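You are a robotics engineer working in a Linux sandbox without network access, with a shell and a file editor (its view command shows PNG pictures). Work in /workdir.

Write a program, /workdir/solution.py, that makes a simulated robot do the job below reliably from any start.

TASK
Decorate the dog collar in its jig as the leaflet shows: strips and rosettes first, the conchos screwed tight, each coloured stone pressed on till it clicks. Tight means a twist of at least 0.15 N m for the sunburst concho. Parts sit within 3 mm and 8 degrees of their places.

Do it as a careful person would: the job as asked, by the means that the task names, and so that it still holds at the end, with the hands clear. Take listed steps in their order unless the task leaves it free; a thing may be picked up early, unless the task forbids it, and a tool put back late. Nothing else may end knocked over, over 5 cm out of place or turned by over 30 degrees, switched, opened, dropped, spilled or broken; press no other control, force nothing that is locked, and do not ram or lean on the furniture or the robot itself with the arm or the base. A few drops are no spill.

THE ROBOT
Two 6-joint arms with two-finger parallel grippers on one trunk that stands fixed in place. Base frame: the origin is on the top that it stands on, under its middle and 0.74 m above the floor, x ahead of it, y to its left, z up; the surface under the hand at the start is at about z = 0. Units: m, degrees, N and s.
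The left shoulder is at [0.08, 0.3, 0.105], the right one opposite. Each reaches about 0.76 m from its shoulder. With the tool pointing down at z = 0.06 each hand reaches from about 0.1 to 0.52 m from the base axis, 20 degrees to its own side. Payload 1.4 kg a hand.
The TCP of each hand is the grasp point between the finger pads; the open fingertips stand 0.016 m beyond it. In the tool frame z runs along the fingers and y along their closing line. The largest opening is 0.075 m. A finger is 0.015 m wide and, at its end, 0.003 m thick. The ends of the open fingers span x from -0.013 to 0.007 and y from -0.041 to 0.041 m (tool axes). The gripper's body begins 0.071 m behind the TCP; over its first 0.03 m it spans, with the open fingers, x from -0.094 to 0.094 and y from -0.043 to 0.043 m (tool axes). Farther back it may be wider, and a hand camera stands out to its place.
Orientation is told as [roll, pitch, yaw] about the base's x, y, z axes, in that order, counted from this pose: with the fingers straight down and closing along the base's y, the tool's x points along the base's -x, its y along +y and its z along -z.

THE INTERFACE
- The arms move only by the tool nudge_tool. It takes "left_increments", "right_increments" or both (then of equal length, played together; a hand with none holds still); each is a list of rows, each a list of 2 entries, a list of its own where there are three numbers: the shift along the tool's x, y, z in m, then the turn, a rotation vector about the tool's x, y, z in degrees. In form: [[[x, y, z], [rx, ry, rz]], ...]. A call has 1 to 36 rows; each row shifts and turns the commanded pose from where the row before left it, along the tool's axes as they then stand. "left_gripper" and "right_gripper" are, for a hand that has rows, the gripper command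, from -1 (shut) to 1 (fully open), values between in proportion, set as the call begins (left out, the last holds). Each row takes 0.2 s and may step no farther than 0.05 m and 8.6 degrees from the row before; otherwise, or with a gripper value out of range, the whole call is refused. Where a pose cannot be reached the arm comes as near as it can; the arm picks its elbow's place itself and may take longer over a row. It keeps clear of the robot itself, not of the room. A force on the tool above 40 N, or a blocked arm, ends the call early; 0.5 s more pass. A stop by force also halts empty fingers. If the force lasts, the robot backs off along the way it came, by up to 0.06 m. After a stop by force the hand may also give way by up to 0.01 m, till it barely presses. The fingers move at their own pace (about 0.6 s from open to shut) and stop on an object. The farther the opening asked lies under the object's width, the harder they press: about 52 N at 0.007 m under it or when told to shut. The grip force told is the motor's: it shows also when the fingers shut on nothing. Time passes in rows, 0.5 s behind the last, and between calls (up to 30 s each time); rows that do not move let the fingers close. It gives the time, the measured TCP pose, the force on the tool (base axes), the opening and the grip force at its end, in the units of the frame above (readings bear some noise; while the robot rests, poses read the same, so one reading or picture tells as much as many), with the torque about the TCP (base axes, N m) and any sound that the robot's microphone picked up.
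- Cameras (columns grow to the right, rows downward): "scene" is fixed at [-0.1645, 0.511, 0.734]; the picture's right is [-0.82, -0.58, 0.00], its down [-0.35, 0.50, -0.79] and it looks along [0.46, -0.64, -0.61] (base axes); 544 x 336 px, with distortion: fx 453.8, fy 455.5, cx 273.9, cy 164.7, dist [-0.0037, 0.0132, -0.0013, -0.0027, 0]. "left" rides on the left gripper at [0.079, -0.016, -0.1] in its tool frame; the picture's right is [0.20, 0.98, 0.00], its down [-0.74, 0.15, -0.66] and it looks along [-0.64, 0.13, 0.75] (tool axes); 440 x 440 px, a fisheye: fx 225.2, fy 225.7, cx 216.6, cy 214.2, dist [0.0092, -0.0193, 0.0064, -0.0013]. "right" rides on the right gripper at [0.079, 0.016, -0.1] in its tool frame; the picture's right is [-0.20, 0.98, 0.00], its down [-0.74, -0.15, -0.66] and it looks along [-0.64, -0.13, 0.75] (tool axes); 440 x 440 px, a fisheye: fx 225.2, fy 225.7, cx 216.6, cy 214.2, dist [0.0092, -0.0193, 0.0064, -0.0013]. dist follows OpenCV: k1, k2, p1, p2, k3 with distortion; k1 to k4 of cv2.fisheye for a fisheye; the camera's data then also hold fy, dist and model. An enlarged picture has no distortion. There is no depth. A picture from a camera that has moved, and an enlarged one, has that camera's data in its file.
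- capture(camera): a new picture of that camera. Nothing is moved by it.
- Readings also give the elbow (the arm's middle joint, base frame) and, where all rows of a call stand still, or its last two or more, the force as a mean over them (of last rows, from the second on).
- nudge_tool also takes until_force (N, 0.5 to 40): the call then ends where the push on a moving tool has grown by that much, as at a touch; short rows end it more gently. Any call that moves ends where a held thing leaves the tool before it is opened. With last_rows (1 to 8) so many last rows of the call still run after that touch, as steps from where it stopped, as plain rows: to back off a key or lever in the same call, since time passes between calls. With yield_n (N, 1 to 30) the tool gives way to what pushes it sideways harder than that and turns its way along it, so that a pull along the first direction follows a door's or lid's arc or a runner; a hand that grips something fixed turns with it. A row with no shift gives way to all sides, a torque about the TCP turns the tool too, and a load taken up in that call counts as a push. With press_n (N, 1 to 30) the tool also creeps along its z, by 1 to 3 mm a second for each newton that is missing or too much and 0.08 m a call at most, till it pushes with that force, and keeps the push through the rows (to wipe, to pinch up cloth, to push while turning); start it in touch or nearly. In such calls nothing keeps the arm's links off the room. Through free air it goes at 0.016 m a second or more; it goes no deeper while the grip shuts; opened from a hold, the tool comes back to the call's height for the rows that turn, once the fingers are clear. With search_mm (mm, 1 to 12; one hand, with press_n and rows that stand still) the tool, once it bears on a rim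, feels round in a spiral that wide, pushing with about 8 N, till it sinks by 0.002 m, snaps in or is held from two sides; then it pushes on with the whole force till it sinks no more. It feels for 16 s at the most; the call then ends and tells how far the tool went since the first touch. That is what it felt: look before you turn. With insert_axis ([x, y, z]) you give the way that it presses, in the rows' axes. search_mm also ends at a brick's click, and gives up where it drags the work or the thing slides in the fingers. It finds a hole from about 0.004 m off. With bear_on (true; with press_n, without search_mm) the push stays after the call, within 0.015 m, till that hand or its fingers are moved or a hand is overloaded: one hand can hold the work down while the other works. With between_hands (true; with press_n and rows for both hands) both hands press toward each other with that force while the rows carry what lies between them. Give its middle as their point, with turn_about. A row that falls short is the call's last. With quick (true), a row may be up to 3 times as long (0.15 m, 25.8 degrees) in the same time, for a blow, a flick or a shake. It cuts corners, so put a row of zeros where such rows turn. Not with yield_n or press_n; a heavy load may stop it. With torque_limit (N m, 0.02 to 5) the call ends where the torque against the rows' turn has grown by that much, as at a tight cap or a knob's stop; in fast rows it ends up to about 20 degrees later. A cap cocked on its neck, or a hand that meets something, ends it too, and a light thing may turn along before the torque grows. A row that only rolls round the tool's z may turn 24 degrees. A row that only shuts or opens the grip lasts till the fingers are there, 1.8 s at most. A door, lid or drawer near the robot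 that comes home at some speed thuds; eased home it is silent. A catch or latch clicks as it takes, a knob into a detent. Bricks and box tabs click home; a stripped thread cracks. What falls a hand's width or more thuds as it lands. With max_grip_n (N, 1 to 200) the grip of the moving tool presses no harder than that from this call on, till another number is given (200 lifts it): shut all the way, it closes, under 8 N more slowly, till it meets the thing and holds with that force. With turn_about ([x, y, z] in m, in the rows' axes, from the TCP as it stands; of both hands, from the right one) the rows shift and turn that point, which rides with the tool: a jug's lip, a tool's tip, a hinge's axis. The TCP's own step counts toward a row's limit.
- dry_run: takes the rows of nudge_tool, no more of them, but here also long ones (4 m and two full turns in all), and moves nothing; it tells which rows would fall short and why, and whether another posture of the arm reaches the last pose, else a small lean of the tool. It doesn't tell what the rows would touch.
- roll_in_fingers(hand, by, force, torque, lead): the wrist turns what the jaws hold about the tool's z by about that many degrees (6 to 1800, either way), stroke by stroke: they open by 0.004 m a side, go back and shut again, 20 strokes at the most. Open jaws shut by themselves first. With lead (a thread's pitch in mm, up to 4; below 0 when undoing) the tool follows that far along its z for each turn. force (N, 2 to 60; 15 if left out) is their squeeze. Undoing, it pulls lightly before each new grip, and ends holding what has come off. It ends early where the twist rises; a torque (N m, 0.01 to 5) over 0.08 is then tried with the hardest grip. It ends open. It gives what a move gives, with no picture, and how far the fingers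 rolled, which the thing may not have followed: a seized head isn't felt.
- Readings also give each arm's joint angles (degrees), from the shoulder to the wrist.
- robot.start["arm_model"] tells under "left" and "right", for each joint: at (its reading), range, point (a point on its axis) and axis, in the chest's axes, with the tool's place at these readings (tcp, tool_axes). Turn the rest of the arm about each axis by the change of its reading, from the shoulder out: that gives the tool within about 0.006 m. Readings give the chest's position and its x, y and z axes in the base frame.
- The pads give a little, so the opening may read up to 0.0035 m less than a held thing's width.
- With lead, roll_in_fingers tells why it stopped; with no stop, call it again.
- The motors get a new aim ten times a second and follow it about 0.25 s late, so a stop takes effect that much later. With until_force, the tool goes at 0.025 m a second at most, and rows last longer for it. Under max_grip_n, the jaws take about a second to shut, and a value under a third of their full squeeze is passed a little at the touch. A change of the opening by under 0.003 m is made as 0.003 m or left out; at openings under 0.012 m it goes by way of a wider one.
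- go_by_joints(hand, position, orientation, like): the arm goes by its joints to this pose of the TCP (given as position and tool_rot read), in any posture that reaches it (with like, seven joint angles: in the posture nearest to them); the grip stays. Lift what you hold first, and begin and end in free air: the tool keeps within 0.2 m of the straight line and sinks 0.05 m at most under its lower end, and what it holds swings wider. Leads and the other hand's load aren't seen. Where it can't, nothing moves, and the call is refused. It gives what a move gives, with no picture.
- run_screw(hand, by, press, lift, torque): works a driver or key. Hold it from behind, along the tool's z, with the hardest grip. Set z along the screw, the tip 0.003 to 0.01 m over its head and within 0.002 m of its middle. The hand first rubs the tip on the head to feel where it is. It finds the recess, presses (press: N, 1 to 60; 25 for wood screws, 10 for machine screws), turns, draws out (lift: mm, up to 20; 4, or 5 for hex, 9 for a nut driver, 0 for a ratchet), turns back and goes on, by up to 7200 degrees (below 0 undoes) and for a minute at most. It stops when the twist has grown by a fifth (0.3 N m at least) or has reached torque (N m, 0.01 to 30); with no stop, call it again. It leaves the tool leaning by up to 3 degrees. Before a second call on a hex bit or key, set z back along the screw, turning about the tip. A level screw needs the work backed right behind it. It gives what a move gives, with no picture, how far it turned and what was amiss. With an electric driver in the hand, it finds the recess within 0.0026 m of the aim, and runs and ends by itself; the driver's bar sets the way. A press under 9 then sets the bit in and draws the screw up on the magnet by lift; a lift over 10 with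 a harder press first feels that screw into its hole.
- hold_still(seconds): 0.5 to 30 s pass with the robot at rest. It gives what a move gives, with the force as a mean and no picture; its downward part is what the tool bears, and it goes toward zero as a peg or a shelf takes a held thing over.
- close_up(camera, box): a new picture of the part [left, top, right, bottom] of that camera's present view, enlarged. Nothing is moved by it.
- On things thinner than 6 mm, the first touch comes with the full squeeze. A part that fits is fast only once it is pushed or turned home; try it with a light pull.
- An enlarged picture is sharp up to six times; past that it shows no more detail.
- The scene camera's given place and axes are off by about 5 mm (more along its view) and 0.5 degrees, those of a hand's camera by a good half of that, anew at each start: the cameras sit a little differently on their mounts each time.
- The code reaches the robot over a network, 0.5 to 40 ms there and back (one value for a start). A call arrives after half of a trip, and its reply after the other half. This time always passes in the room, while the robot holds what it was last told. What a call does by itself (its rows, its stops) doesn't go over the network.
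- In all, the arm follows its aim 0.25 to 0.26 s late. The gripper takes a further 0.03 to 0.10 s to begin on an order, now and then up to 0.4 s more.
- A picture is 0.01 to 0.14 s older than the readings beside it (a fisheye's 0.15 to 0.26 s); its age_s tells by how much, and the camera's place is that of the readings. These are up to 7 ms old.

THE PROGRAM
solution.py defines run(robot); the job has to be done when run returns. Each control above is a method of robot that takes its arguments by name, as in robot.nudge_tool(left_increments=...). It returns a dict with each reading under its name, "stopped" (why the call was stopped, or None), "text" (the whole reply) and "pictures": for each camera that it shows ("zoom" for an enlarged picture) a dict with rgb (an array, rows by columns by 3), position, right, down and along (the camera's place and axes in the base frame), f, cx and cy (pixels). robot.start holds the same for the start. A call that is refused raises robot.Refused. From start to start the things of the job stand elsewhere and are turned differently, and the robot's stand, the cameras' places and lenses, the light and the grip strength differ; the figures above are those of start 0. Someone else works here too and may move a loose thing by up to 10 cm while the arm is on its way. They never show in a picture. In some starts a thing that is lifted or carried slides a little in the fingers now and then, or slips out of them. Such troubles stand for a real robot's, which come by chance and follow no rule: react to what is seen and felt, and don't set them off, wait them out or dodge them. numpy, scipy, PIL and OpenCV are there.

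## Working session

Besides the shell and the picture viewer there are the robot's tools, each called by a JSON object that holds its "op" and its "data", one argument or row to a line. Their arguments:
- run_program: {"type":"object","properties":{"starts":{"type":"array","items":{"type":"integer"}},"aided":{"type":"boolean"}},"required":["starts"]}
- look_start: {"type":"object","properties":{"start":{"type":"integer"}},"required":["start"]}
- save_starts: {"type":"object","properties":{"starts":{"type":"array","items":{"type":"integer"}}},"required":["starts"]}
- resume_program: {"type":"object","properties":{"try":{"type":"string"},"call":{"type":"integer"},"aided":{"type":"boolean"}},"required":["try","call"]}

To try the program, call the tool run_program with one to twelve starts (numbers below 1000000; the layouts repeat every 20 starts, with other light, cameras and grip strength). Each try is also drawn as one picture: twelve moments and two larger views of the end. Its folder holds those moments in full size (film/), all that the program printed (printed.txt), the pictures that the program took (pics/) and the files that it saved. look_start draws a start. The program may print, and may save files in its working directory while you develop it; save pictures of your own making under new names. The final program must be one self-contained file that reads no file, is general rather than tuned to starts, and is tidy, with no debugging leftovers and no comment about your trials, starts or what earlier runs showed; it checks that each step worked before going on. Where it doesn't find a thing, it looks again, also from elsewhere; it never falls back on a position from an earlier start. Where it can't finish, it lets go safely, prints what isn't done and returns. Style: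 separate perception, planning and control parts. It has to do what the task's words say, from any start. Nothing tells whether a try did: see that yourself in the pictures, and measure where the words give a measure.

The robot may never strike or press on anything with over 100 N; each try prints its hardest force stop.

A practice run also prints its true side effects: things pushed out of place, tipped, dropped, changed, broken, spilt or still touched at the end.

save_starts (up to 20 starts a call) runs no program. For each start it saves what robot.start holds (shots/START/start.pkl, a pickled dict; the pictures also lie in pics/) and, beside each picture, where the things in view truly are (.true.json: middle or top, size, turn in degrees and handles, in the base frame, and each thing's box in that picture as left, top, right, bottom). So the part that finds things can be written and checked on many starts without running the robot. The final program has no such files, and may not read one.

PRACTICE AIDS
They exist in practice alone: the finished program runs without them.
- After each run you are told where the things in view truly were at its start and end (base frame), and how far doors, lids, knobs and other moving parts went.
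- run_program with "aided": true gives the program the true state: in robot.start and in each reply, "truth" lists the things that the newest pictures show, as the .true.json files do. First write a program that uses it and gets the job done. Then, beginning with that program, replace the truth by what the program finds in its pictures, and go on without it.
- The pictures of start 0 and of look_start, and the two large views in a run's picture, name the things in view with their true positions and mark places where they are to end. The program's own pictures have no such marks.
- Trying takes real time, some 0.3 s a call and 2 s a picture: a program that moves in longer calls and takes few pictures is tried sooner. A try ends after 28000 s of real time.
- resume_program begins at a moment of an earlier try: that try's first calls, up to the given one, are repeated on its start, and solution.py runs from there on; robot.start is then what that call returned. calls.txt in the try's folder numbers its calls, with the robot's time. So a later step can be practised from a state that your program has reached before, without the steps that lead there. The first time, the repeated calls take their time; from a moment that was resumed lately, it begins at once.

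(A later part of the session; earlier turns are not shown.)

```bash
cd /workdir && ls && cat build.sh && cat src/g_job.py
```

```text
build.sh
dev
looks.pkl
mont.py
pics
runs
shots
solution.py
src
start0
truth20.txt
verbose.txt
#!/bin/bash
cd /workdir; cat src/[a-z]_*.py "$@" > solution.py; python3 -c "import solution"


class Job:
    """Does the leaflet's steps in their order, one hand at a time."""

    PASSES, STROKES = 14, 30
    SQUEEZE = {"strip": 15, "rosette": 15, "concho": 25, "stone": 200}
    # Where, in millimetres along the tool's x and y, a hole tries for its pin in turn.
    DIPS = ((0, 0), (0, 0), (0.9, 0), (-0.9, 0), (0, 0.8), (0, -0.8), (1.7, 0), (-1.7, 0))
    # The twist, as it reads with the wrist's friction, that tells of a concho's bearing on
    # its rosette, and the twist that it is tightened to.
    SNUG, TIGHT = 0.13, 0.33

    def __init__(self, robot):
        self.robot = robot
        bench = self.find_bench()
        self.hands = [Hand(robot, name, bench) for name in HANDS]
        self.scene = Scene(inverse(bench))
        self.planner = Planner(self.scene, self.hands)
        self.rounds, self.doubted, self.abandoned = 0, None, []

    @property
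    def hand(self):
        return self.planner.working

    def find_bench(self):
        for attempt in range(4):
            reply = self.robot.capture(camera="scene") if attempt else self.robot.start
            picture = Picture(reply["pictures"]["scene"])
            bench, score = find_bench(Look([picture], picture.stated_pose))
            if score > 0.25:
                return bench
        raise Hopeless("the jig isn't in view")

    # ---- moving and looking

    def go(self, hand, tool):
        """Takes the hand to the pose, after the other one has made way."""
        if self.hand is not hand:
            self.go(self.hand, self.planner.parking(self.hand))
        self.planner.working = hand
        route = self.planner.route(hand, tool)
        if route is None or not hand.travel(*route):
            self.planner.balked.append((hand, tool))
            raise Trouble(f"the {hand.name} hand didn't get to its goal")

    def look(self, close_up=None):
        return self.hand.look(self.scene.landmarks, close_up)

    def take_in(self, look, sure=None):
        self.scene.update(look, partial(self.hand.enlarge, look), sure)

    def survey(self):
        """Shows each hand's camera the bench and its own fingers, and finds the parts."""
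        views = list(self.planner.views(0))
        for hand in self.hands:
            with suppress(Trouble, self.robot.Refused):
                hand.jump(shifted(hand.tool, [-0.03, 0, 0]))
            fingers = []
            for view in [view for owner, view in views if owner is hand]:
                with suppress(Trouble):
                    self.go(hand, view)
                look = self.look()
                fingers.append(hand.finger_pictures())
                if look.fit:
                    self.take_in(look)
            mount = fit_mount(fingers, hand.opening, hand.model.mount)
            if mount is not None:
                hand.model.mount = mount
            self.look()

    def search(self, seat):
        """Looks over the table till a part for the seat is found; gives a grasp at it."""
        for _ in range(3):
            self.rounds += 1
            views = list(self.planner.views(self.rounds))
            while views:
                hand, view = views.pop(int(np.argmin([np.linalg.norm(
                    view[:2, 3] - self.hand.tool[:2, 3]) + (hand is not self.hand) for hand, view in views])))
                self.go(hand, view)
                self.take_in(self.look())
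                grasp = self.planner.grasp(seat)
                if grasp:
                    return grasp
        raise Hopeless(f"no {seat.shape.colour} {seat.shape.name} was found within reach")

    # ---- taking a part and putting it down

    def approach(self, seat):
        """Brings a hand over a part for the seat that it sees there; gives the grasp."""
        seen = None
        for tries in range(8):
            inertia = 3.0 * (tries - 1) if seen else 0.0
            grasp = self.planner.grasp(seat, inertia) or self.search(seat)
            if grasp.part is seen and self.planner.is_over(grasp, 35 * DEG):
                return grasp
            self.go(grasp.hand, shifted(grasp.tool, 0.025 * UP))
            self.hand.set_opening(grasp.opening)
            look = self.look(grasp.part.close_up)
            seen = grasp.part if self.scene.refresh(look, grasp.part) else None
            self.take_in(look, seen)
        raise Trouble(f"no {seat.shape.name} stayed in sight")

    def take(self, grasp):
        """Shuts the fingers on the part, which they hover over."""
        hand, part = grasp.hand, grasp.part
        part.misses.append((hand, grasp.tool))
        if abs(hand.opening - grasp.opening) > 2 * MM:
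            hand.set_opening(grasp.opening)
        tips = apply(grasp.tool, Gripper.skin(grasp.opening))[:, 2].min()
        hand.settle(shifted(grasp.tool, (min(part.solid.top - tips, 14 * MM) + 3 * MM) * UP))
        before = part.frame
        if not self.scene.refresh(self.look(part.close_up), part):
            raise Trouble(f"the {part.shape.name} is no longer under the hand")
        moved = part.middle - Part(part.shape, before).middle
        tipped = angle_between(part.frame[:3, 2], before[:3, 2])
        if np.linalg.norm(moved) > 4 * MM or tipped > (12 if part.tilt < 60 * DEG else 20) * DEG:
            raise Trouble(f"the {part.shape.name} doesn't lie as it seemed to")
        tool = grasp.tool if part.shape.name == "strip" else shifted(before @ inverse(grasp.grip), moved)
        short = hand.lower(shifted(tool, -0.3 * MM * UP))
        if short > part.shape.WAIST + 1 * MM:
            raise Trouble(f"the fingers didn't get down beside the {part.shape.name}")
        hand.shut(self.SQUEEZE[part.shape.name])
        if not hand.has(part.shape):
            raise Trouble(f"the fingers missed the {part.shape.name}")
        part.misses.pop()
        self.scene.loose.remove(part)
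        # The pads draw the part in a little; fingers that stayed short stand on its floor.
        drawn = shifted(part.frame, max(1 * MM, short - 1 * MM) * UP)
        hand.held = between_pads(Part(part.shape, inverse(hand.tool) @ drawn, part.misses))

    def check_held(self, look):
        """Finds the part in the fingers anew, as it may have slid."""
        hand = self.hand
        held = hand.has(hand.held.shape) and find_held(
            Look(look.pictures, hand.model.mount, hand.blockers(), UP @ hand.tool[:3, :3]), hand.held)
        if not held:
            raise Trouble(f"the {hand.held.shape.name} isn't in the fingers as it was")
        hand.held.frame = held.frame

    def let_go(self, shape):
        """Opens the fingers a little wider than the part, and lifts them clear of it."""
        self.hand.held = None
        self.hand.set_opening(max(2 * shape.RADIUS + Planner.SPARE, self.hand.opening))
        self.hand.rise(0.027)

    def release(self):
        """Leaves the held part where it is, and looks at how it lies."""
        part = self.hand.carried
        self.scene.loose.append(part)
        self.let_go(part.shape)
        look = self.look(part.close_up)
        self.take_in(look, part if self.scene.refresh(look, part) else None)

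    def put_down(self, seat):
        """Sets the held part on a free place from which it can be taken for the seat."""
        hand = self.hand
        tool = self.planner.resting_place(hand, seat)
        if tool is None:
            raise Trouble(f"there is no free place for the {hand.held.shape.name}")
        floor = (Part(hand.held.shape, tool @ hand.held.frame)).solid.corners[:, 2].min()
        self.go(hand, shifted(tool, 0.015 * UP))
        look = self.look(hand.carried.close_up)
        with suppress(Trouble):
            self.check_held(look)
        lowest = Part(hand.held.shape, tool @ hand.held.frame).solid.corners[:, 2].min()
        hand.lower(shifted(tool, (floor - lowest - 0.3 * MM) * UP))
        self.release()

    # ---- setting a part on its seat

    def sight(self, seat):
        """Finds the collar and the held part anew; gives the look and the part's place on it."""
        part = self.hand.carried
        look = self.look((part.middle - 5 * MM * UP, max(part.shape.SPAN + 8 * MM, 0.033)))
        self.check_held(look)
        self.scene.find_collar(look, seat.y)
        return look, apply(inverse(self.scene.collar_pose), self.hand.carried.frame[:3, 3])

    def held_yaw(self, seat):
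        """The yaw of the held part on the seat: a strip's is that of the pins."""
        yaw = yaw_of(inverse(self.scene.seated(seat).frame) @ self.hand.carried.frame)
        return yaw - wrapped(yaw, np.pi) if seat.shape.name == "strip" else yaw

    def holding(self, seat, height):
        return self.planner.holding(self.hand.held.frame, seat, self.held_yaw(seat), height)

    def thread(self, seat, yaw):
        """Lowers the held part onto the seat's pin."""
        hand = self.hand
        self.go(hand, self.planner.holding(hand.held.frame, seat, yaw, seat.entry + 0.015))
        look, _ = self.sight(seat)
        if seat.base and not self.scene.find_on(look, seat.base):
            self.doubted = seat.base
            raise Trouble(f"{seat.base} isn't seen in its place")
        other = self.scene.find_on(look, seat) if seat.shape.name in ("concho", "stone") else None
        if other:
            self.scene.note(other)
            raise Trouble(f"a {seat.shape.name} is on the pin already")
        depth = seat.threaded + (-1.2 if seat.base else 0.3) * MM
        for aside in self.DIPS:
            hand.settle(self.holding(seat, seat.entry + 2.5 * MM))
            self.sight(seat)
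            hand.glide(self.holding(seat, depth) @ pose(np.r_[aside, 0] * MM))
            _, place = self.sight(seat)
            off_pin = np.hypot(place[0], place[1] - seat.y) / (2.2 * MM)
            proud = max(0.0, place[2] - seat.threaded) / (0.55 * (seat.entry - seat.threaded))
            if np.hypot(off_pin, proud) < 1:
                return
            hand.glide(shifted(hand.tool, (seat.entry + 2.5 * MM - place[2]) * UP))
        raise Trouble(f"the {seat.shape.name} didn't find its pin")

    def snap(self, seat):
        """Presses the held stone home, harder and harder till it clicks."""
        hand = self.hand
        hand.glide(self.holding(seat, seat.height))
        hand.press((15, 22, 30), lambda: hand.clicked)

    def stroke(self, seat, sweep, height, snug):
        """Turns the held concho clockwise to the end of the sweep; gives the twist reached.

        The nearer its height is to the seat's, the more often the twist is read.
        """
        hand, grip = self.hand, self.hand.held.frame
        yaw, twist, firm = np.mean(sweep) + wrapped(self.held_yaw(seat) - np.mean(sweep)), 0.0, False
        stride = (120 if height > seat.height + 0.9 * MM else 15) * DEG
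        while sweep[1] + 1 * DEG < yaw < sweep[0] + 20 * DEG and twist < self.TIGHT:
            if snug and not firm:
                hand.shut(200)
                firm = True
            step = min(yaw - sweep[1], 4 * DEG if snug else stride)
            turns = np.linspace(yaw, yaw - step, max(4, int(step / (5 * DEG)) + 2))
            hand.follow([self.planner.holding(grip, seat, turn, height - 0.7 * MM) for turn in turns])
            yaw, twist = yaw - step, hand.twist
            snug = twist > self.SNUG
        hand.play([hand.joints] * 2)
        return twist

    def regrip(self, seat, sweep):
        """Lets go of the concho and takes it again where the sweep begins; gives its height."""
        hand, grip = self.hand, self.planner.usual_grip(seat.shape)
        hand.held = None
        hand.set_opening(2 * seat.shape.RADIUS + 10 * MM)
        middle = self.planner.holding(grip, seat, np.mean(sweep), seat.height)
        yaw = np.mean(sweep) + wrapped(tool_yaw(hand.tool) - tool_yaw(middle))
        clear = hand.tool[2, 3] - middle[2, 3] + seat.height + 1.5 * MM
        hand.follow([self.planner.holding(grip, seat, turn, clear)
                     for turn in np.linspace(yaw, sweep[0], int(abs(yaw - sweep[0]) / (7 * DEG)) + 3)])
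        part = self.inspect(seat)
        if part is None:
            raise Trouble("the concho isn't seen on its post")
        height = apply(inverse(self.scene.collar_pose), part.frame[:3, 3])[2]
        hand.settle(self.planner.holding(grip, seat, sweep[0], height), tries=1)
        hand.shut(self.SQUEEZE["concho"])
        if not hand.has(seat.shape):
            raise Trouble("the fingers missed the concho on its post")
        hand.held = Part(seat.shape, grip)
        return height

    def screw(self, seat):
        """Screws the held concho down, stroke by stroke; tells whether it came tight."""
        hand = self.hand
        first, sweep = (self.planner.sweep(hand, grip, seat, at_seat=True)
                        for grip in (hand.held.frame, self.planner.usual_grip(seat.shape)))
        height = apply(inverse(self.scene.collar_pose), hand.carried.frame[:3, 3])[2]
        twist = self.stroke(seat, first, min(height, seat.height + 2 * MM), False) if first else 0.0
        for _ in range(self.STROKES if sweep else 0):
            if twist < self.TIGHT:
                twist = self.stroke(seat, sweep, self.regrip(seat, sweep), twist > self.SNUG)
        return twist >= self.TIGHT

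    def inspect(self, seat):
        """Looks at the seat; gives the part that is on its pin, or None."""
        look = self.look((self.scene.seated(seat).middle, max(seat.shape.SPAN + 10 * MM, 0.033)))
        self.scene.find_collar(look, seat.y)
        return self.scene.find_on(look, seat)

    def fasten(self, seat):
        """Takes the part that is held on its pin home, lets go, and checks that it sits."""
        hand, name, misses = self.hand, seat.shape.name, self.hand.held.misses
        tight = name != "concho"
        with suppress(Trouble, self.robot.Refused):
            if name == "concho":
                tight = self.screw(seat)
            elif name == "stone":
                self.snap(seat)
        self.let_go(seat.shape)
        part = self.inspect(seat)
        low = part and (inverse(self.scene.seated(seat).frame) @ part.frame)[2, 3] < 1.5 * MM
        if not (hand.clicked if name == "stone" else tight and low):
            self.scene.note(Part(seat.shape, (part or self.scene.seated(seat)).frame, misses))
            raise Trouble(f"the {name} doesn't sit yet")
        self.scene.filled.append(seat)
        hand.heard = ""

    # ---- the whole

    def work_on(self, seat):
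        """Takes a part for the seat and either fastens it there or sets it down more handily."""
        grasp = self.approach(seat)
        hand, part = grasp.hand, grasp.part
        self.take(grasp)
        suits = seat.takes(part.shape)
        if not (suits and seat.base and self.scene.is_on(part, seat)):
            hand.rise(0.021)
            hand.heard = ""
            yaw = self.planner.seating(hand, seat) if suits else None
            if yaw is None:
                return self.put_down(seat)
            self.thread(seat, yaw)
            handicaps = {other: self.planner.handicap(other, seat) for other in self.hands}
            if handicaps[hand] > min(handicaps.values()) + 6:
                return self.release()
        return self.fasten(seat)

    def recover(self, seat):
        """Frees the hand after a trouble, and looks at what has become of things."""
        hand = self.hand
        hand.play([hand.aim] * 5)
        if hand.held and not hand.has(hand.held.shape):
            hand.held = None
        if not hand.held:
            hand.set_opening(max(hand.opening + 5 * MM, 0.02))
        if hand.tool[2, 3] < Planner.CRUISE:
            hand.rise(0.027)
        clear = self.planner.reachable(hand, shifted(hand.tool, 5 * MM * UP))
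        with suppress(Trouble, self.robot.Refused):
            hand.jump(hand.tool if clear is None else clear)
        if hand.held:
            self.put_down(seat)
        else:
            self.take_in(self.look())
        if self.doubted:
            self.verify(self.doubted)

    def verify(self, seat):
        """Looks at a filled seat with empty fingers, and reopens it if its part is gone."""
        above = self.planner.holding(np.eye(4), seat, 0.0, 0.06)[:3, 3]
        for aside in (0.0, 0.015, -0.015):
            view = self.planner.reachable(self.hand, pose(above + [0.02, aside, 0], self.hand.tool[:3, :3]))
            if view is not None:
                self.go(self.hand, view)
                if self.inspect(seat):
                    self.doubted = None
                    return
        self.doubted = None
        self.scene.filled.remove(seat)

    def abandon(self, seat):
        """Leaves a stone's seat as it is, as no later step needs it."""
        if seat.shape.name != "stone":
            raise Hopeless(f"{seat} couldn't be fitted")
        self.scene.loose = [part for part in self.scene.loose if not self.scene.is_on(part, seat)]
        self.scene.filled.append(seat)
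        self.abandoned.append(seat)

    def work(self):
        """Fills the seats in their order, with a limited number of passes for each."""
        passes, troubled = dict.fromkeys(self.scene.seats, 0), False
        self.survey()
        while self.scene.open_seats:
            seat = self.scene.open_seats[0]
            passes[seat] += 1
            if passes[seat] > self.PASSES:
                self.abandon(seat)
                continue
            try:
                if troubled:
                    self.recover(seat)
                troubled = False
                self.work_on(self.scene.open_seats[0])
            except (Trouble, self.robot.Refused) as trouble:
                print(f"{seat}: {trouble}; trying again")
                troubled = True

    def wind_up(self):
        """Sets down what is still held, and takes the hand clear of the bench."""
        for seat in (self.scene.open_seats + self.abandoned)[:1]:
            with suppress(Trouble, self.robot.Refused):
                self.recover(seat)
        with suppress(Trouble, self.robot.Refused):
            self.go(self.hand, self.planner.parking(self.hand))


def run(robot):
    job = None
    try:
        job = Job(robot)
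        job.work()
    except Hopeless as reason:
        print(f"Giving up: {reason}.")
    if job:
        job.wind_up()
    undone = job.abandoned + job.scene.open_seats if job else leaflet_steps()
    print("Not done: " + "; ".join(map(str, undone)) if undone else "The collar is decorated.")
```

```bash
cd /workdir && cat src/f_hand.py && cat src/a_base.py
```

```text
# ======================================================================================
# Control
# ======================================================================================

class Trouble(Exception):
    """A step didn't go as planned; it may be tried again."""


class Hopeless(Exception):
    """The job can't be carried on."""


class Hand:
    """One arm with its gripper and camera. Tool poses are true ones, in the bench frame.

    held is the part in the fingers, with its pose in the tool's frame.
    """

    # The angle by which friction holds each joint off its aim, and each joint's stiffness.
    SLACK = np.array([0.3, 0.8, 0.5, 0.62, 0.58, 0.42]) * DEG
    STIFFNESS = np.array([80.0, 80.0, 80.0, 10.0, 10.0, 10.0])
    MOST_ROWS = 36

    def __init__(self, robot, name, bench):
        self.robot, self.name = robot, name
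        self.chain = Chain(robot.start, name)
        self.heard, self.held = "", None
        self.read(robot.start)
        self.aim, self.bias = self.joints, np.zeros(6)
        self.commanded = self.chain.forward(self.aim)
        self.lens = Picture(robot.start["pictures"][name])
        mount = inverse(self.chain.forward(self.joints)) @ self.lens.stated_pose
        self.model = ArmModel(self.chain, inverse(bench), mount)

    # ---- readings

    def read(self, reply):
        told = Rotation.from_euler("xyz", reply[self.name + "_tool_rot"], degrees=True)
        rounded = np.array(reply[self.name + "_joint angles"])[Chain.JOINTS] * DEG
        exact = self.chain.backward(
            pose(reply[self.name + "_position"], told.as_matrix() @ TOOL_DOWN), rounded)
        self.joints = rounded if exact is None else exact
        self.opening = reply[self.name + "_opening"]
        self.heard += str(reply.get("heard") or "")
        self.reply = reply

    @property
    def tool(self):
        return self.model.tool(self.joints)

    def joints_for(self, tool, near=None):
        joints = self.model.joints_for(tool, self.joints if near is None else near)
        if joints is None or self.chain.margin(joints) < 0:
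            raise Trouble(f"the {self.name} hand can't reach a pose")
        return joints

    @property
    def twist(self):
        """The torque about the vertical that resists a clockwise turn."""
        return self.reply[self.name + "_ft_torque"][2]

    @property
    def clicked(self):
        """Whether a stone was heard to snap home, and not to pop off again."""
        return self.heard.rfind("snap") > self.heard.rfind("pop")

    @property
    def carried(self):
        return Part(self.held.shape, self.tool @ self.held.frame, self.held.misses)

    def has(self, shape):
        return -5 * MM < self.opening - 2 * shape.RADIUS < 2 * MM

    # ---- moves

    def jump(self, tool):
        """Goes to a nearby pose by the robot's own path, which fixes anew what the arm aims at."""
        aim = self.joints_for(tool)
        goal = self.chain.forward(aim)
        turn = Rotation.from_matrix(goal[:3, :3] @ TOOL_DOWN).as_euler("xyz", degrees=True)
        self.read(self.robot.go_by_joints(hand=self.name, position=goal[:3, 3].tolist(),
                                          orientation=turn.tolist()))
        self.aim, self.commanded = aim, goal

    def play(self, postures, **options):
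        """Aims the joints at these postures in turn, 0.2 s each."""
        for first in range(0, len(postures), self.MOST_ROWS):
            chunk = postures[first:first + self.MOST_ROWS]
            rows, commanded = [], self.commanded
            for joints in chunk:
                # The robot rounds the rows; each makes up for what the one before has lost.
                step = inverse(commanded) @ self.chain.forward(joints)
                shift, turn = step[:3, 3].round(4), (rotation_vector(step[:3, :3]) / DEG).round(2)
                commanded = commanded @ pose(shift, rotation(turn * DEG))
                rows.append([shift.tolist(), turn.tolist()])
            self.read(self.robot.nudge_tool(**{self.name + "_increments": rows}, **options))
            self.aim, self.commanded = chunk[-1], commanded
            if self.reply["stopped"]:
                self.aim, self.commanded = self.joints, self.chain.forward(self.joints)
                raise Trouble(f"the {self.name} hand was stopped: {self.reply['stopped']}")

    def travel(self, *tools, stride=0.03):
        """Goes through these poses; tells whether it got to the last."""
        postures = [self.aim]
        for tool in tools:
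            postures += self.chain.ramp(postures[-1], self.model.joints_for(tool), stride)
        self.play(postures[1:] + [postures[-1]])
        return np.linalg.norm(difference(tools[-1], self.tool)[:3]) < 0.02

    def rise(self, height):
        """Goes straight up, slowly, as far as the joints allow."""
        postures, start = [self.aim], self.model.tool(self.aim)
        for rise in np.arange(3 * MM, height + 1 * MM, 3 * MM):
            joints = self.model.joints_for(shifted(start, rise * UP), postures[-1])
            if joints is not None and self.chain.margin(joints) > 0:
                postures.append(joints)
        self.play(postures + [postures[-1]])

    def quiver(self, joints, strengths):
        """Swings of all joints across their slack that leave the tool's place nearly still."""
        swings = np.array(list(product((1, -1), repeat=6))[:32]) * self.SLACK
        shifts = swings @ self.model.jacobian(joints)[:3].T
        swing = swings[np.linalg.norm(shifts * [1, 1, 2], axis=1).argmin()]
        return np.outer(strengths * (-1) ** (np.arange(len(strengths)) // 2), swing)

    def shake_along(self, postures, swings=12):
        """Follows the postures with a quiver that ebbs at the last, so that friction can't hold."""
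        strengths = np.r_[np.full(len(postures), 1.7), np.repeat(np.linspace(1.7, 0.6, swings), 2), 0, 0]
        postures = np.vstack([postures, np.tile(postures[-1], (2 * swings + 2, 1))])
        self.play(postures + self.quiver(postures[-1], strengths))

    def settle(self, tool, tolerance=0.8 * MM, tries=2):
        """Brings the tool to a nearby pose in free air, as exactly as the joints allow."""
        goal = self.joints_for(tool)
        for _ in range(tries):
            self.shake_along(self.chain.ramp(self.aim, goal + self.bias, 5 * MM, 4 * DEG))
            self.bias = np.clip(self.bias + 0.4 * (goal - self.joints), -0.5 * DEG, 0.5 * DEG)
            error = np.linalg.norm(difference(tool, self.tool)[:3])
            if error < tolerance:
                break
            if error > 4 * MM:
                self.jump(tool)

    def glide(self, tool):
        """Creeps over to the pose, then up or down to it; a thing that is met can guide the hand."""
        level = shifted(tool, (self.model.tool(self.aim - self.bias) - tool)[2, 3] * UP)
        postures = [self.aim]
        for goal in (level, level, level, tool):
            postures += self.chain.ramp(postures[-1], self.joints_for(goal) + self.bias, 0.6 * MM, 1 * DEG)
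        self.shake_along(postures[1:])

    def lower(self, tool):
        """Glides down to the pose or onto what is in the way; gives how far above it that ends."""
        def short():
            return self.tool[2, 3] - tool[2, 3]

        self.glide(tool)
        if abs(short()) > 1.1 * MM:
            self.glide(shifted(tool, -np.clip(short(), -1.3 * MM, 2 * MM) * UP))
        if short() > 1.5 * MM:
            self.glide(shifted(tool, (short() - 1.5 * MM) * UP))
        return short()

    def follow(self, tools):
        """Passes through closely spaced poses, each joint leading by its slack."""
        postures = [self.joints]
        for tool in tools:
            postures.append(self.joints_for(tool, postures[-1]))
        postures = np.array(postures[1:])
        lead = 0.8 * self.SLACK * np.clip(np.gradient(postures, axis=0) / (0.1 * DEG), -1, 1)
        postures += lead
        self.play([*self.chain.ramp(self.aim, postures[1], turn=8 * DEG), *postures[2:], postures[-1]])

    def press(self, forces, done):
        """Pushes down with each of these forces in turn till done() holds, and eases off."""
        rest, last = self.aim, 0.0
        per_newton = -self.model.jacobian(self.joints)[2] / self.STIFFNESS
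        for force in forces:
            if not done():
                self.shake_along(rest + np.outer(np.linspace(last, force, 8), per_newton), 4)
                last = force
        self.play(np.linspace(self.aim, self.joints + 2 * per_newton, 5)[1:])

    def set_opening(self, opening, **options):
        command = float(np.clip(2 * opening / Gripper.FULL_OPENING - 1, -1, 1))
        self.play([self.aim] * 5, **{self.name + "_gripper": command}, **options)

    def shut(self, force):
        self.set_opening(0.0, max_grip_n=force)
        self.play([self.aim] * 4)

    # ---- pictures

    def blockers(self):
        frame = inverse(self.model.mount)
        return [(solid, frame) for solid in Gripper.fingers(self.opening) + [Gripper.BODY]]

    def zoom(self, camera, point, radius):
        """An enlarged picture of a ball about the point, for the camera at that pose."""
        local = apply(inverse(camera), point)
        size = float(self.lens.size.min())
        half = np.clip(self.lens.focal[0] * radius / np.linalg.norm(local), size / 12, size / 4)
        middle = np.clip(self.lens.project(local), half, size - half)
        box = np.r_[middle - half, middle + half].tolist()
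        return Picture(self.robot.close_up(camera=self.name, box=box)["pictures"]["zoom"])

    def look(self, landmarks, close_up=None):
        """Takes a wide picture, maybe an enlarged one too, and finds where the camera is."""
        def locate(model):
            tool = model.tool(self.joints)
            look = Look(pictures, tool @ model.mount, blockers)
            look.fit = locate_camera(look, tool[:3, 3], model.uncertainty(self.joints), landmarks)
            return look

        blockers = self.blockers()
        pictures = [Picture(self.robot.capture(camera=self.name)["pictures"][self.name])]
        if close_up:
            pictures.append(self.zoom(self.tool @ self.model.mount, *close_up))
        if self.held:
            blockers.append((self.held.shape.solid, inverse(self.model.mount) @ self.held.frame))
        look = locate(self.model)
        if not look.fit and self.model.sightings:
            # An earlier look may have misled the model; a new one needs much of the bench in view.
            fresh = ArmModel(self.chain, self.model.base, self.model.mount)
            anew = locate(fresh)
            if anew.fit and anew.fit.matched > 150:
                self.model, look = fresh, anew
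        if look.fit:
            self.model.learn(self.joints, look.camera, look.fit.information)
        return look

    def enlarge(self, look, point, radius):
        return Look([look.pictures[0], self.zoom(look.camera, point, radius)], look.camera,
                    look.blockers)

    def finger_pictures(self):
        return [self.zoom(self.model.mount, np.array([0, side * self.opening / 2, 3 * MM]), 0.026)
                for side in (-1, 1)]
"""Decorates the dog collar in its jig: strips, rosettes, conchos, stones.

The file has five parts: geometry, the shapes of the things, perception, planning and
control. All poses are 4 x 4 matrices in the bench frame, whose origin lies on the table
under the collar's middle post, with y along the collar toward the buckle and z up.
"""
from contextlib import suppress
from copy import copy
from dataclasses import dataclass, field
from functools import lru_cache, partial
from itertools import combinations, product

import cv2
import numpy as np
from scipy.ndimage import distance_transform_edt, gaussian_filter1d
from scipy.spatial import ConvexHull
from scipy.spatial.transform import Rotation

# ======================================================================================
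# Geometry
# ======================================================================================

MM = 0.001
DEG = np.pi / 180
UP = np.array([0.0, 0.0, 1.0])
TOOL_DOWN = np.diag([-1.0, 1.0, -1.0])
HANDS = ("right", "left")


def unit(vectors):
    vectors = np.asarray(vectors, float)
    return vectors / np.maximum(np.linalg.norm(vectors, axis=-1, keepdims=True), 1e-12)


def rotation(vector):
    return cv2.Rodrigues(np.asarray(vector, float))[0]


def rotation_vector(matrix):
    return Rotation.from_matrix(matrix).as_rotvec()


def pose(position=(0, 0, 0), axes=np.eye(3)):
    result = np.eye(4)
    result[:3, :3], result[:3, 3] = axes, position
    return result


def squared(axes):
    """The rotation whose columns are nearest to these rounded axes."""
    left, _, right = np.linalg.svd(np.array(axes, float).T)
    return left @ right


def inverse(frame):
    return np.linalg.inv(frame)


def apply(frame, points):
    return np.asarray(points) @ frame[:3, :3].T + frame[:3, 3]


def shifted(frame, shift):
    return pose(shift) @ frame


def motion(twist, pivot):
    """The rigid motion that turns by twist[3:] about the pivot and shifts by twist[:3]."""
    turn = rotation(twist[3:])
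    return pose(pivot + twist[:3] - turn @ pivot, turn)


def twist_of(frame, pivot):
    return np.r_[apply(frame, pivot) - pivot, rotation_vector(frame[:3, :3])]


def difference(goal, frame):
    return twist_of(goal @ inverse(frame), frame[:3, 3])


def angle_between(a, b):
    return float(np.arccos(np.clip(unit(a) @ unit(b), -1, 1)))


def turn_onto(a, b):
    """The smallest rotation that brings direction a to direction b."""
    axis = np.cross(a, b)
    if np.linalg.norm(axis) < 1e-9:
        axis = np.cross(a, [0.6, 0.8, 0.01])
    return rotation(unit(axis) * angle_between(a, b))


def yaw_of(frame):
    return float(np.arctan2(frame[1, 0], frame[0, 0]))


def wrapped(angle, period=2 * np.pi):
    return (angle + period / 2) % period - period / 2


def circle(radius, height, count, phase=0.0):
    angles = phase + np.arange(count) * 2 * np.pi / count
    return np.c_[radius * np.cos(angles), radius * np.sin(angles), np.full(count, height)]


def level_grid(xs, ys, spacing, height):
    x, y = np.meshgrid(np.arange(*xs, spacing), np.arange(*ys, spacing), indexing="ij")
    return np.stack([x, y, np.full(x.shape, height)], -1)


def spread(shift, turn):
    """A diagonal covariance of a twist from its standard deviations."""
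    return np.diag(np.r_[np.broadcast_to(shift, 3), np.broadcast_to(turn, 3)] ** 2)


class Chain:
    """The forward and inverse kinematics of one arm, as its readings tell them."""

    JOINTS = [0, 1, 3, 4, 5, 6]

    def __init__(self, start, hand):
        model = start["arm_model"][hand]
        chest = np.array([0.0, 0.0, start["chest position"][2]])
        self.rest = np.array(model["at"])[self.JOINTS] * DEG
        self.limits = np.array(model["range"])[self.JOINTS] * DEG
        self.points = np.array(model["point"])[self.JOINTS] + chest
        self.axes = unit(np.array(model["axis"])[self.JOINTS])
        self.tool = pose(model["tcp"] + chest, squared(model["tool_axes"]))

    def solve(self, joints):
        """The tool's pose, and the axis and a point on the axis of each joint."""
        turn, shift = np.eye(3), np.zeros(3)
        axes, points = np.empty((6, 3)), np.empty((6, 3))
        for i, angle in enumerate(joints - self.rest):
            axes[i], points[i] = turn @ self.axes[i], turn @ self.points[i] + shift
            turn = turn @ rotation(self.axes[i] * angle)
            shift = points[i] - turn @ self.points[i]
        return pose(shift, turn) @ self.tool, axes, points

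    def forward(self, joints):
        return self.solve(joints)[0]

    def jacobian(self, joints):
        tool, axes, points = self.solve(joints)
        return np.vstack([np.cross(axes, tool[:3, 3] - points).T, axes.T])

    def guess(self, goal):
        """An elbow-up posture that faces the goal."""
        reach = goal[:2, 3] - self.points[0, :2]
        heading = np.arctan2(reach[1], reach[0])
        roll = wrapped(yaw_of(goal @ pose(axes=TOOL_DOWN)) - heading)
        signs = np.sign(self.axes[:, 2])
        return np.array([heading * signs[0], 0.5, 1.6, 1.0, np.pi / 2, roll * signs[5]])

    def backward(self, goal, joints=None):
        """The joint angles that reach the goal, or None; the limits are not checked."""
        joints = np.array(self.guess(goal) if joints is None else joints)
        for _ in range(25):
            tool, axes, points = self.solve(joints)
            error = np.r_[goal[:3, 3] - tool[:3, 3],
                          cv2.Rodrigues(goal[:3, :3] @ tool[:3, :3].T)[0].ravel()]
            if np.abs(error).max() < 2e-5:
                return joints
            jacobian = np.vstack([np.cross(axes, tool[:3, 3] - points).T, axes.T])
            step = np.linalg.solve(jacobian.T @ jacobian + 1e-6 * np.eye(6), jacobian.T @ error)
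            joints += step * min(1.0, 0.5 / np.abs(step).max())
        return None

    def margin(self, joints):
        """How far the posture keeps from the nearest joint limit."""
        return min((joints - self.limits[:, 0]).min(), (self.limits[:, 1] - joints).min())

    def ramp(self, start, end, stride=0.03, turn=6 * DEG):
        """Postures from one to another, with the tool's place on a straight line."""
        first, last = self.forward(start), self.forward(end)
        shift = last[:3, 3] - first[:3, 3]
        count = int(max(np.linalg.norm(shift) / stride, np.abs(end - start).max() / turn,
                        np.linalg.norm(difference(last, first)[3:]) / turn)) + 1
        postures = []
        for share in np.arange(1, count + 1) / count:
            between = start + share * (end - start)
            frame = self.forward(between)
            frame[:3, 3] = first[:3, 3] + share * shift
            straight = self.backward(frame, between)
            fits = straight is not None and self.margin(straight) > 0
            postures.append(straight if fits else between)
        return postures


class Hull:
    """A convex solid."""

    def __init__(self, corners):
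        self.corners = np.asarray(corners, float)
        planes = np.unique(ConvexHull(self.corners).equations.round(7), axis=0)
        self.normals, self.offsets = planes[:, :3], planes[:, 3]

    @staticmethod
    def box(xs, ys, top, bottom=-0.02):
        return Hull([[x, y, z] for x in xs for y in ys for z in (bottom, top)])

    @property
    def top(self):
        return self.corners[:, 2].max()

    def moved(self, frame):
        hull = copy(self)
        hull.corners, hull.normals = apply(frame, self.corners), self.normals @ frame[:3, :3].T
        hull.offsets = self.offsets - hull.normals @ frame[:3, 3]
        return hull

    def distance(self, points):
        """At most the distance of each point from the solid; below zero inside it."""
        return (points @ self.normals.T + self.offsets).max(axis=1)

    def hides(self, eye, points, margin=0.0):
        """Whether the solid, grown by the margin, lies between the eye and each point."""
        height = self.normals @ eye + self.offsets - margin
        rate = (points - eye) @ self.normals.T
        crossing = -height / np.where(np.abs(rate) < 1e-12, 1e-12, rate)
        enters = np.where(rate < 0, crossing, 0).max(axis=1)
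        leaves = np.where(rate >= 0, crossing, 1).min(axis=1)
        return np.maximum(enters, 0) < np.minimum(leaves, 1)
```

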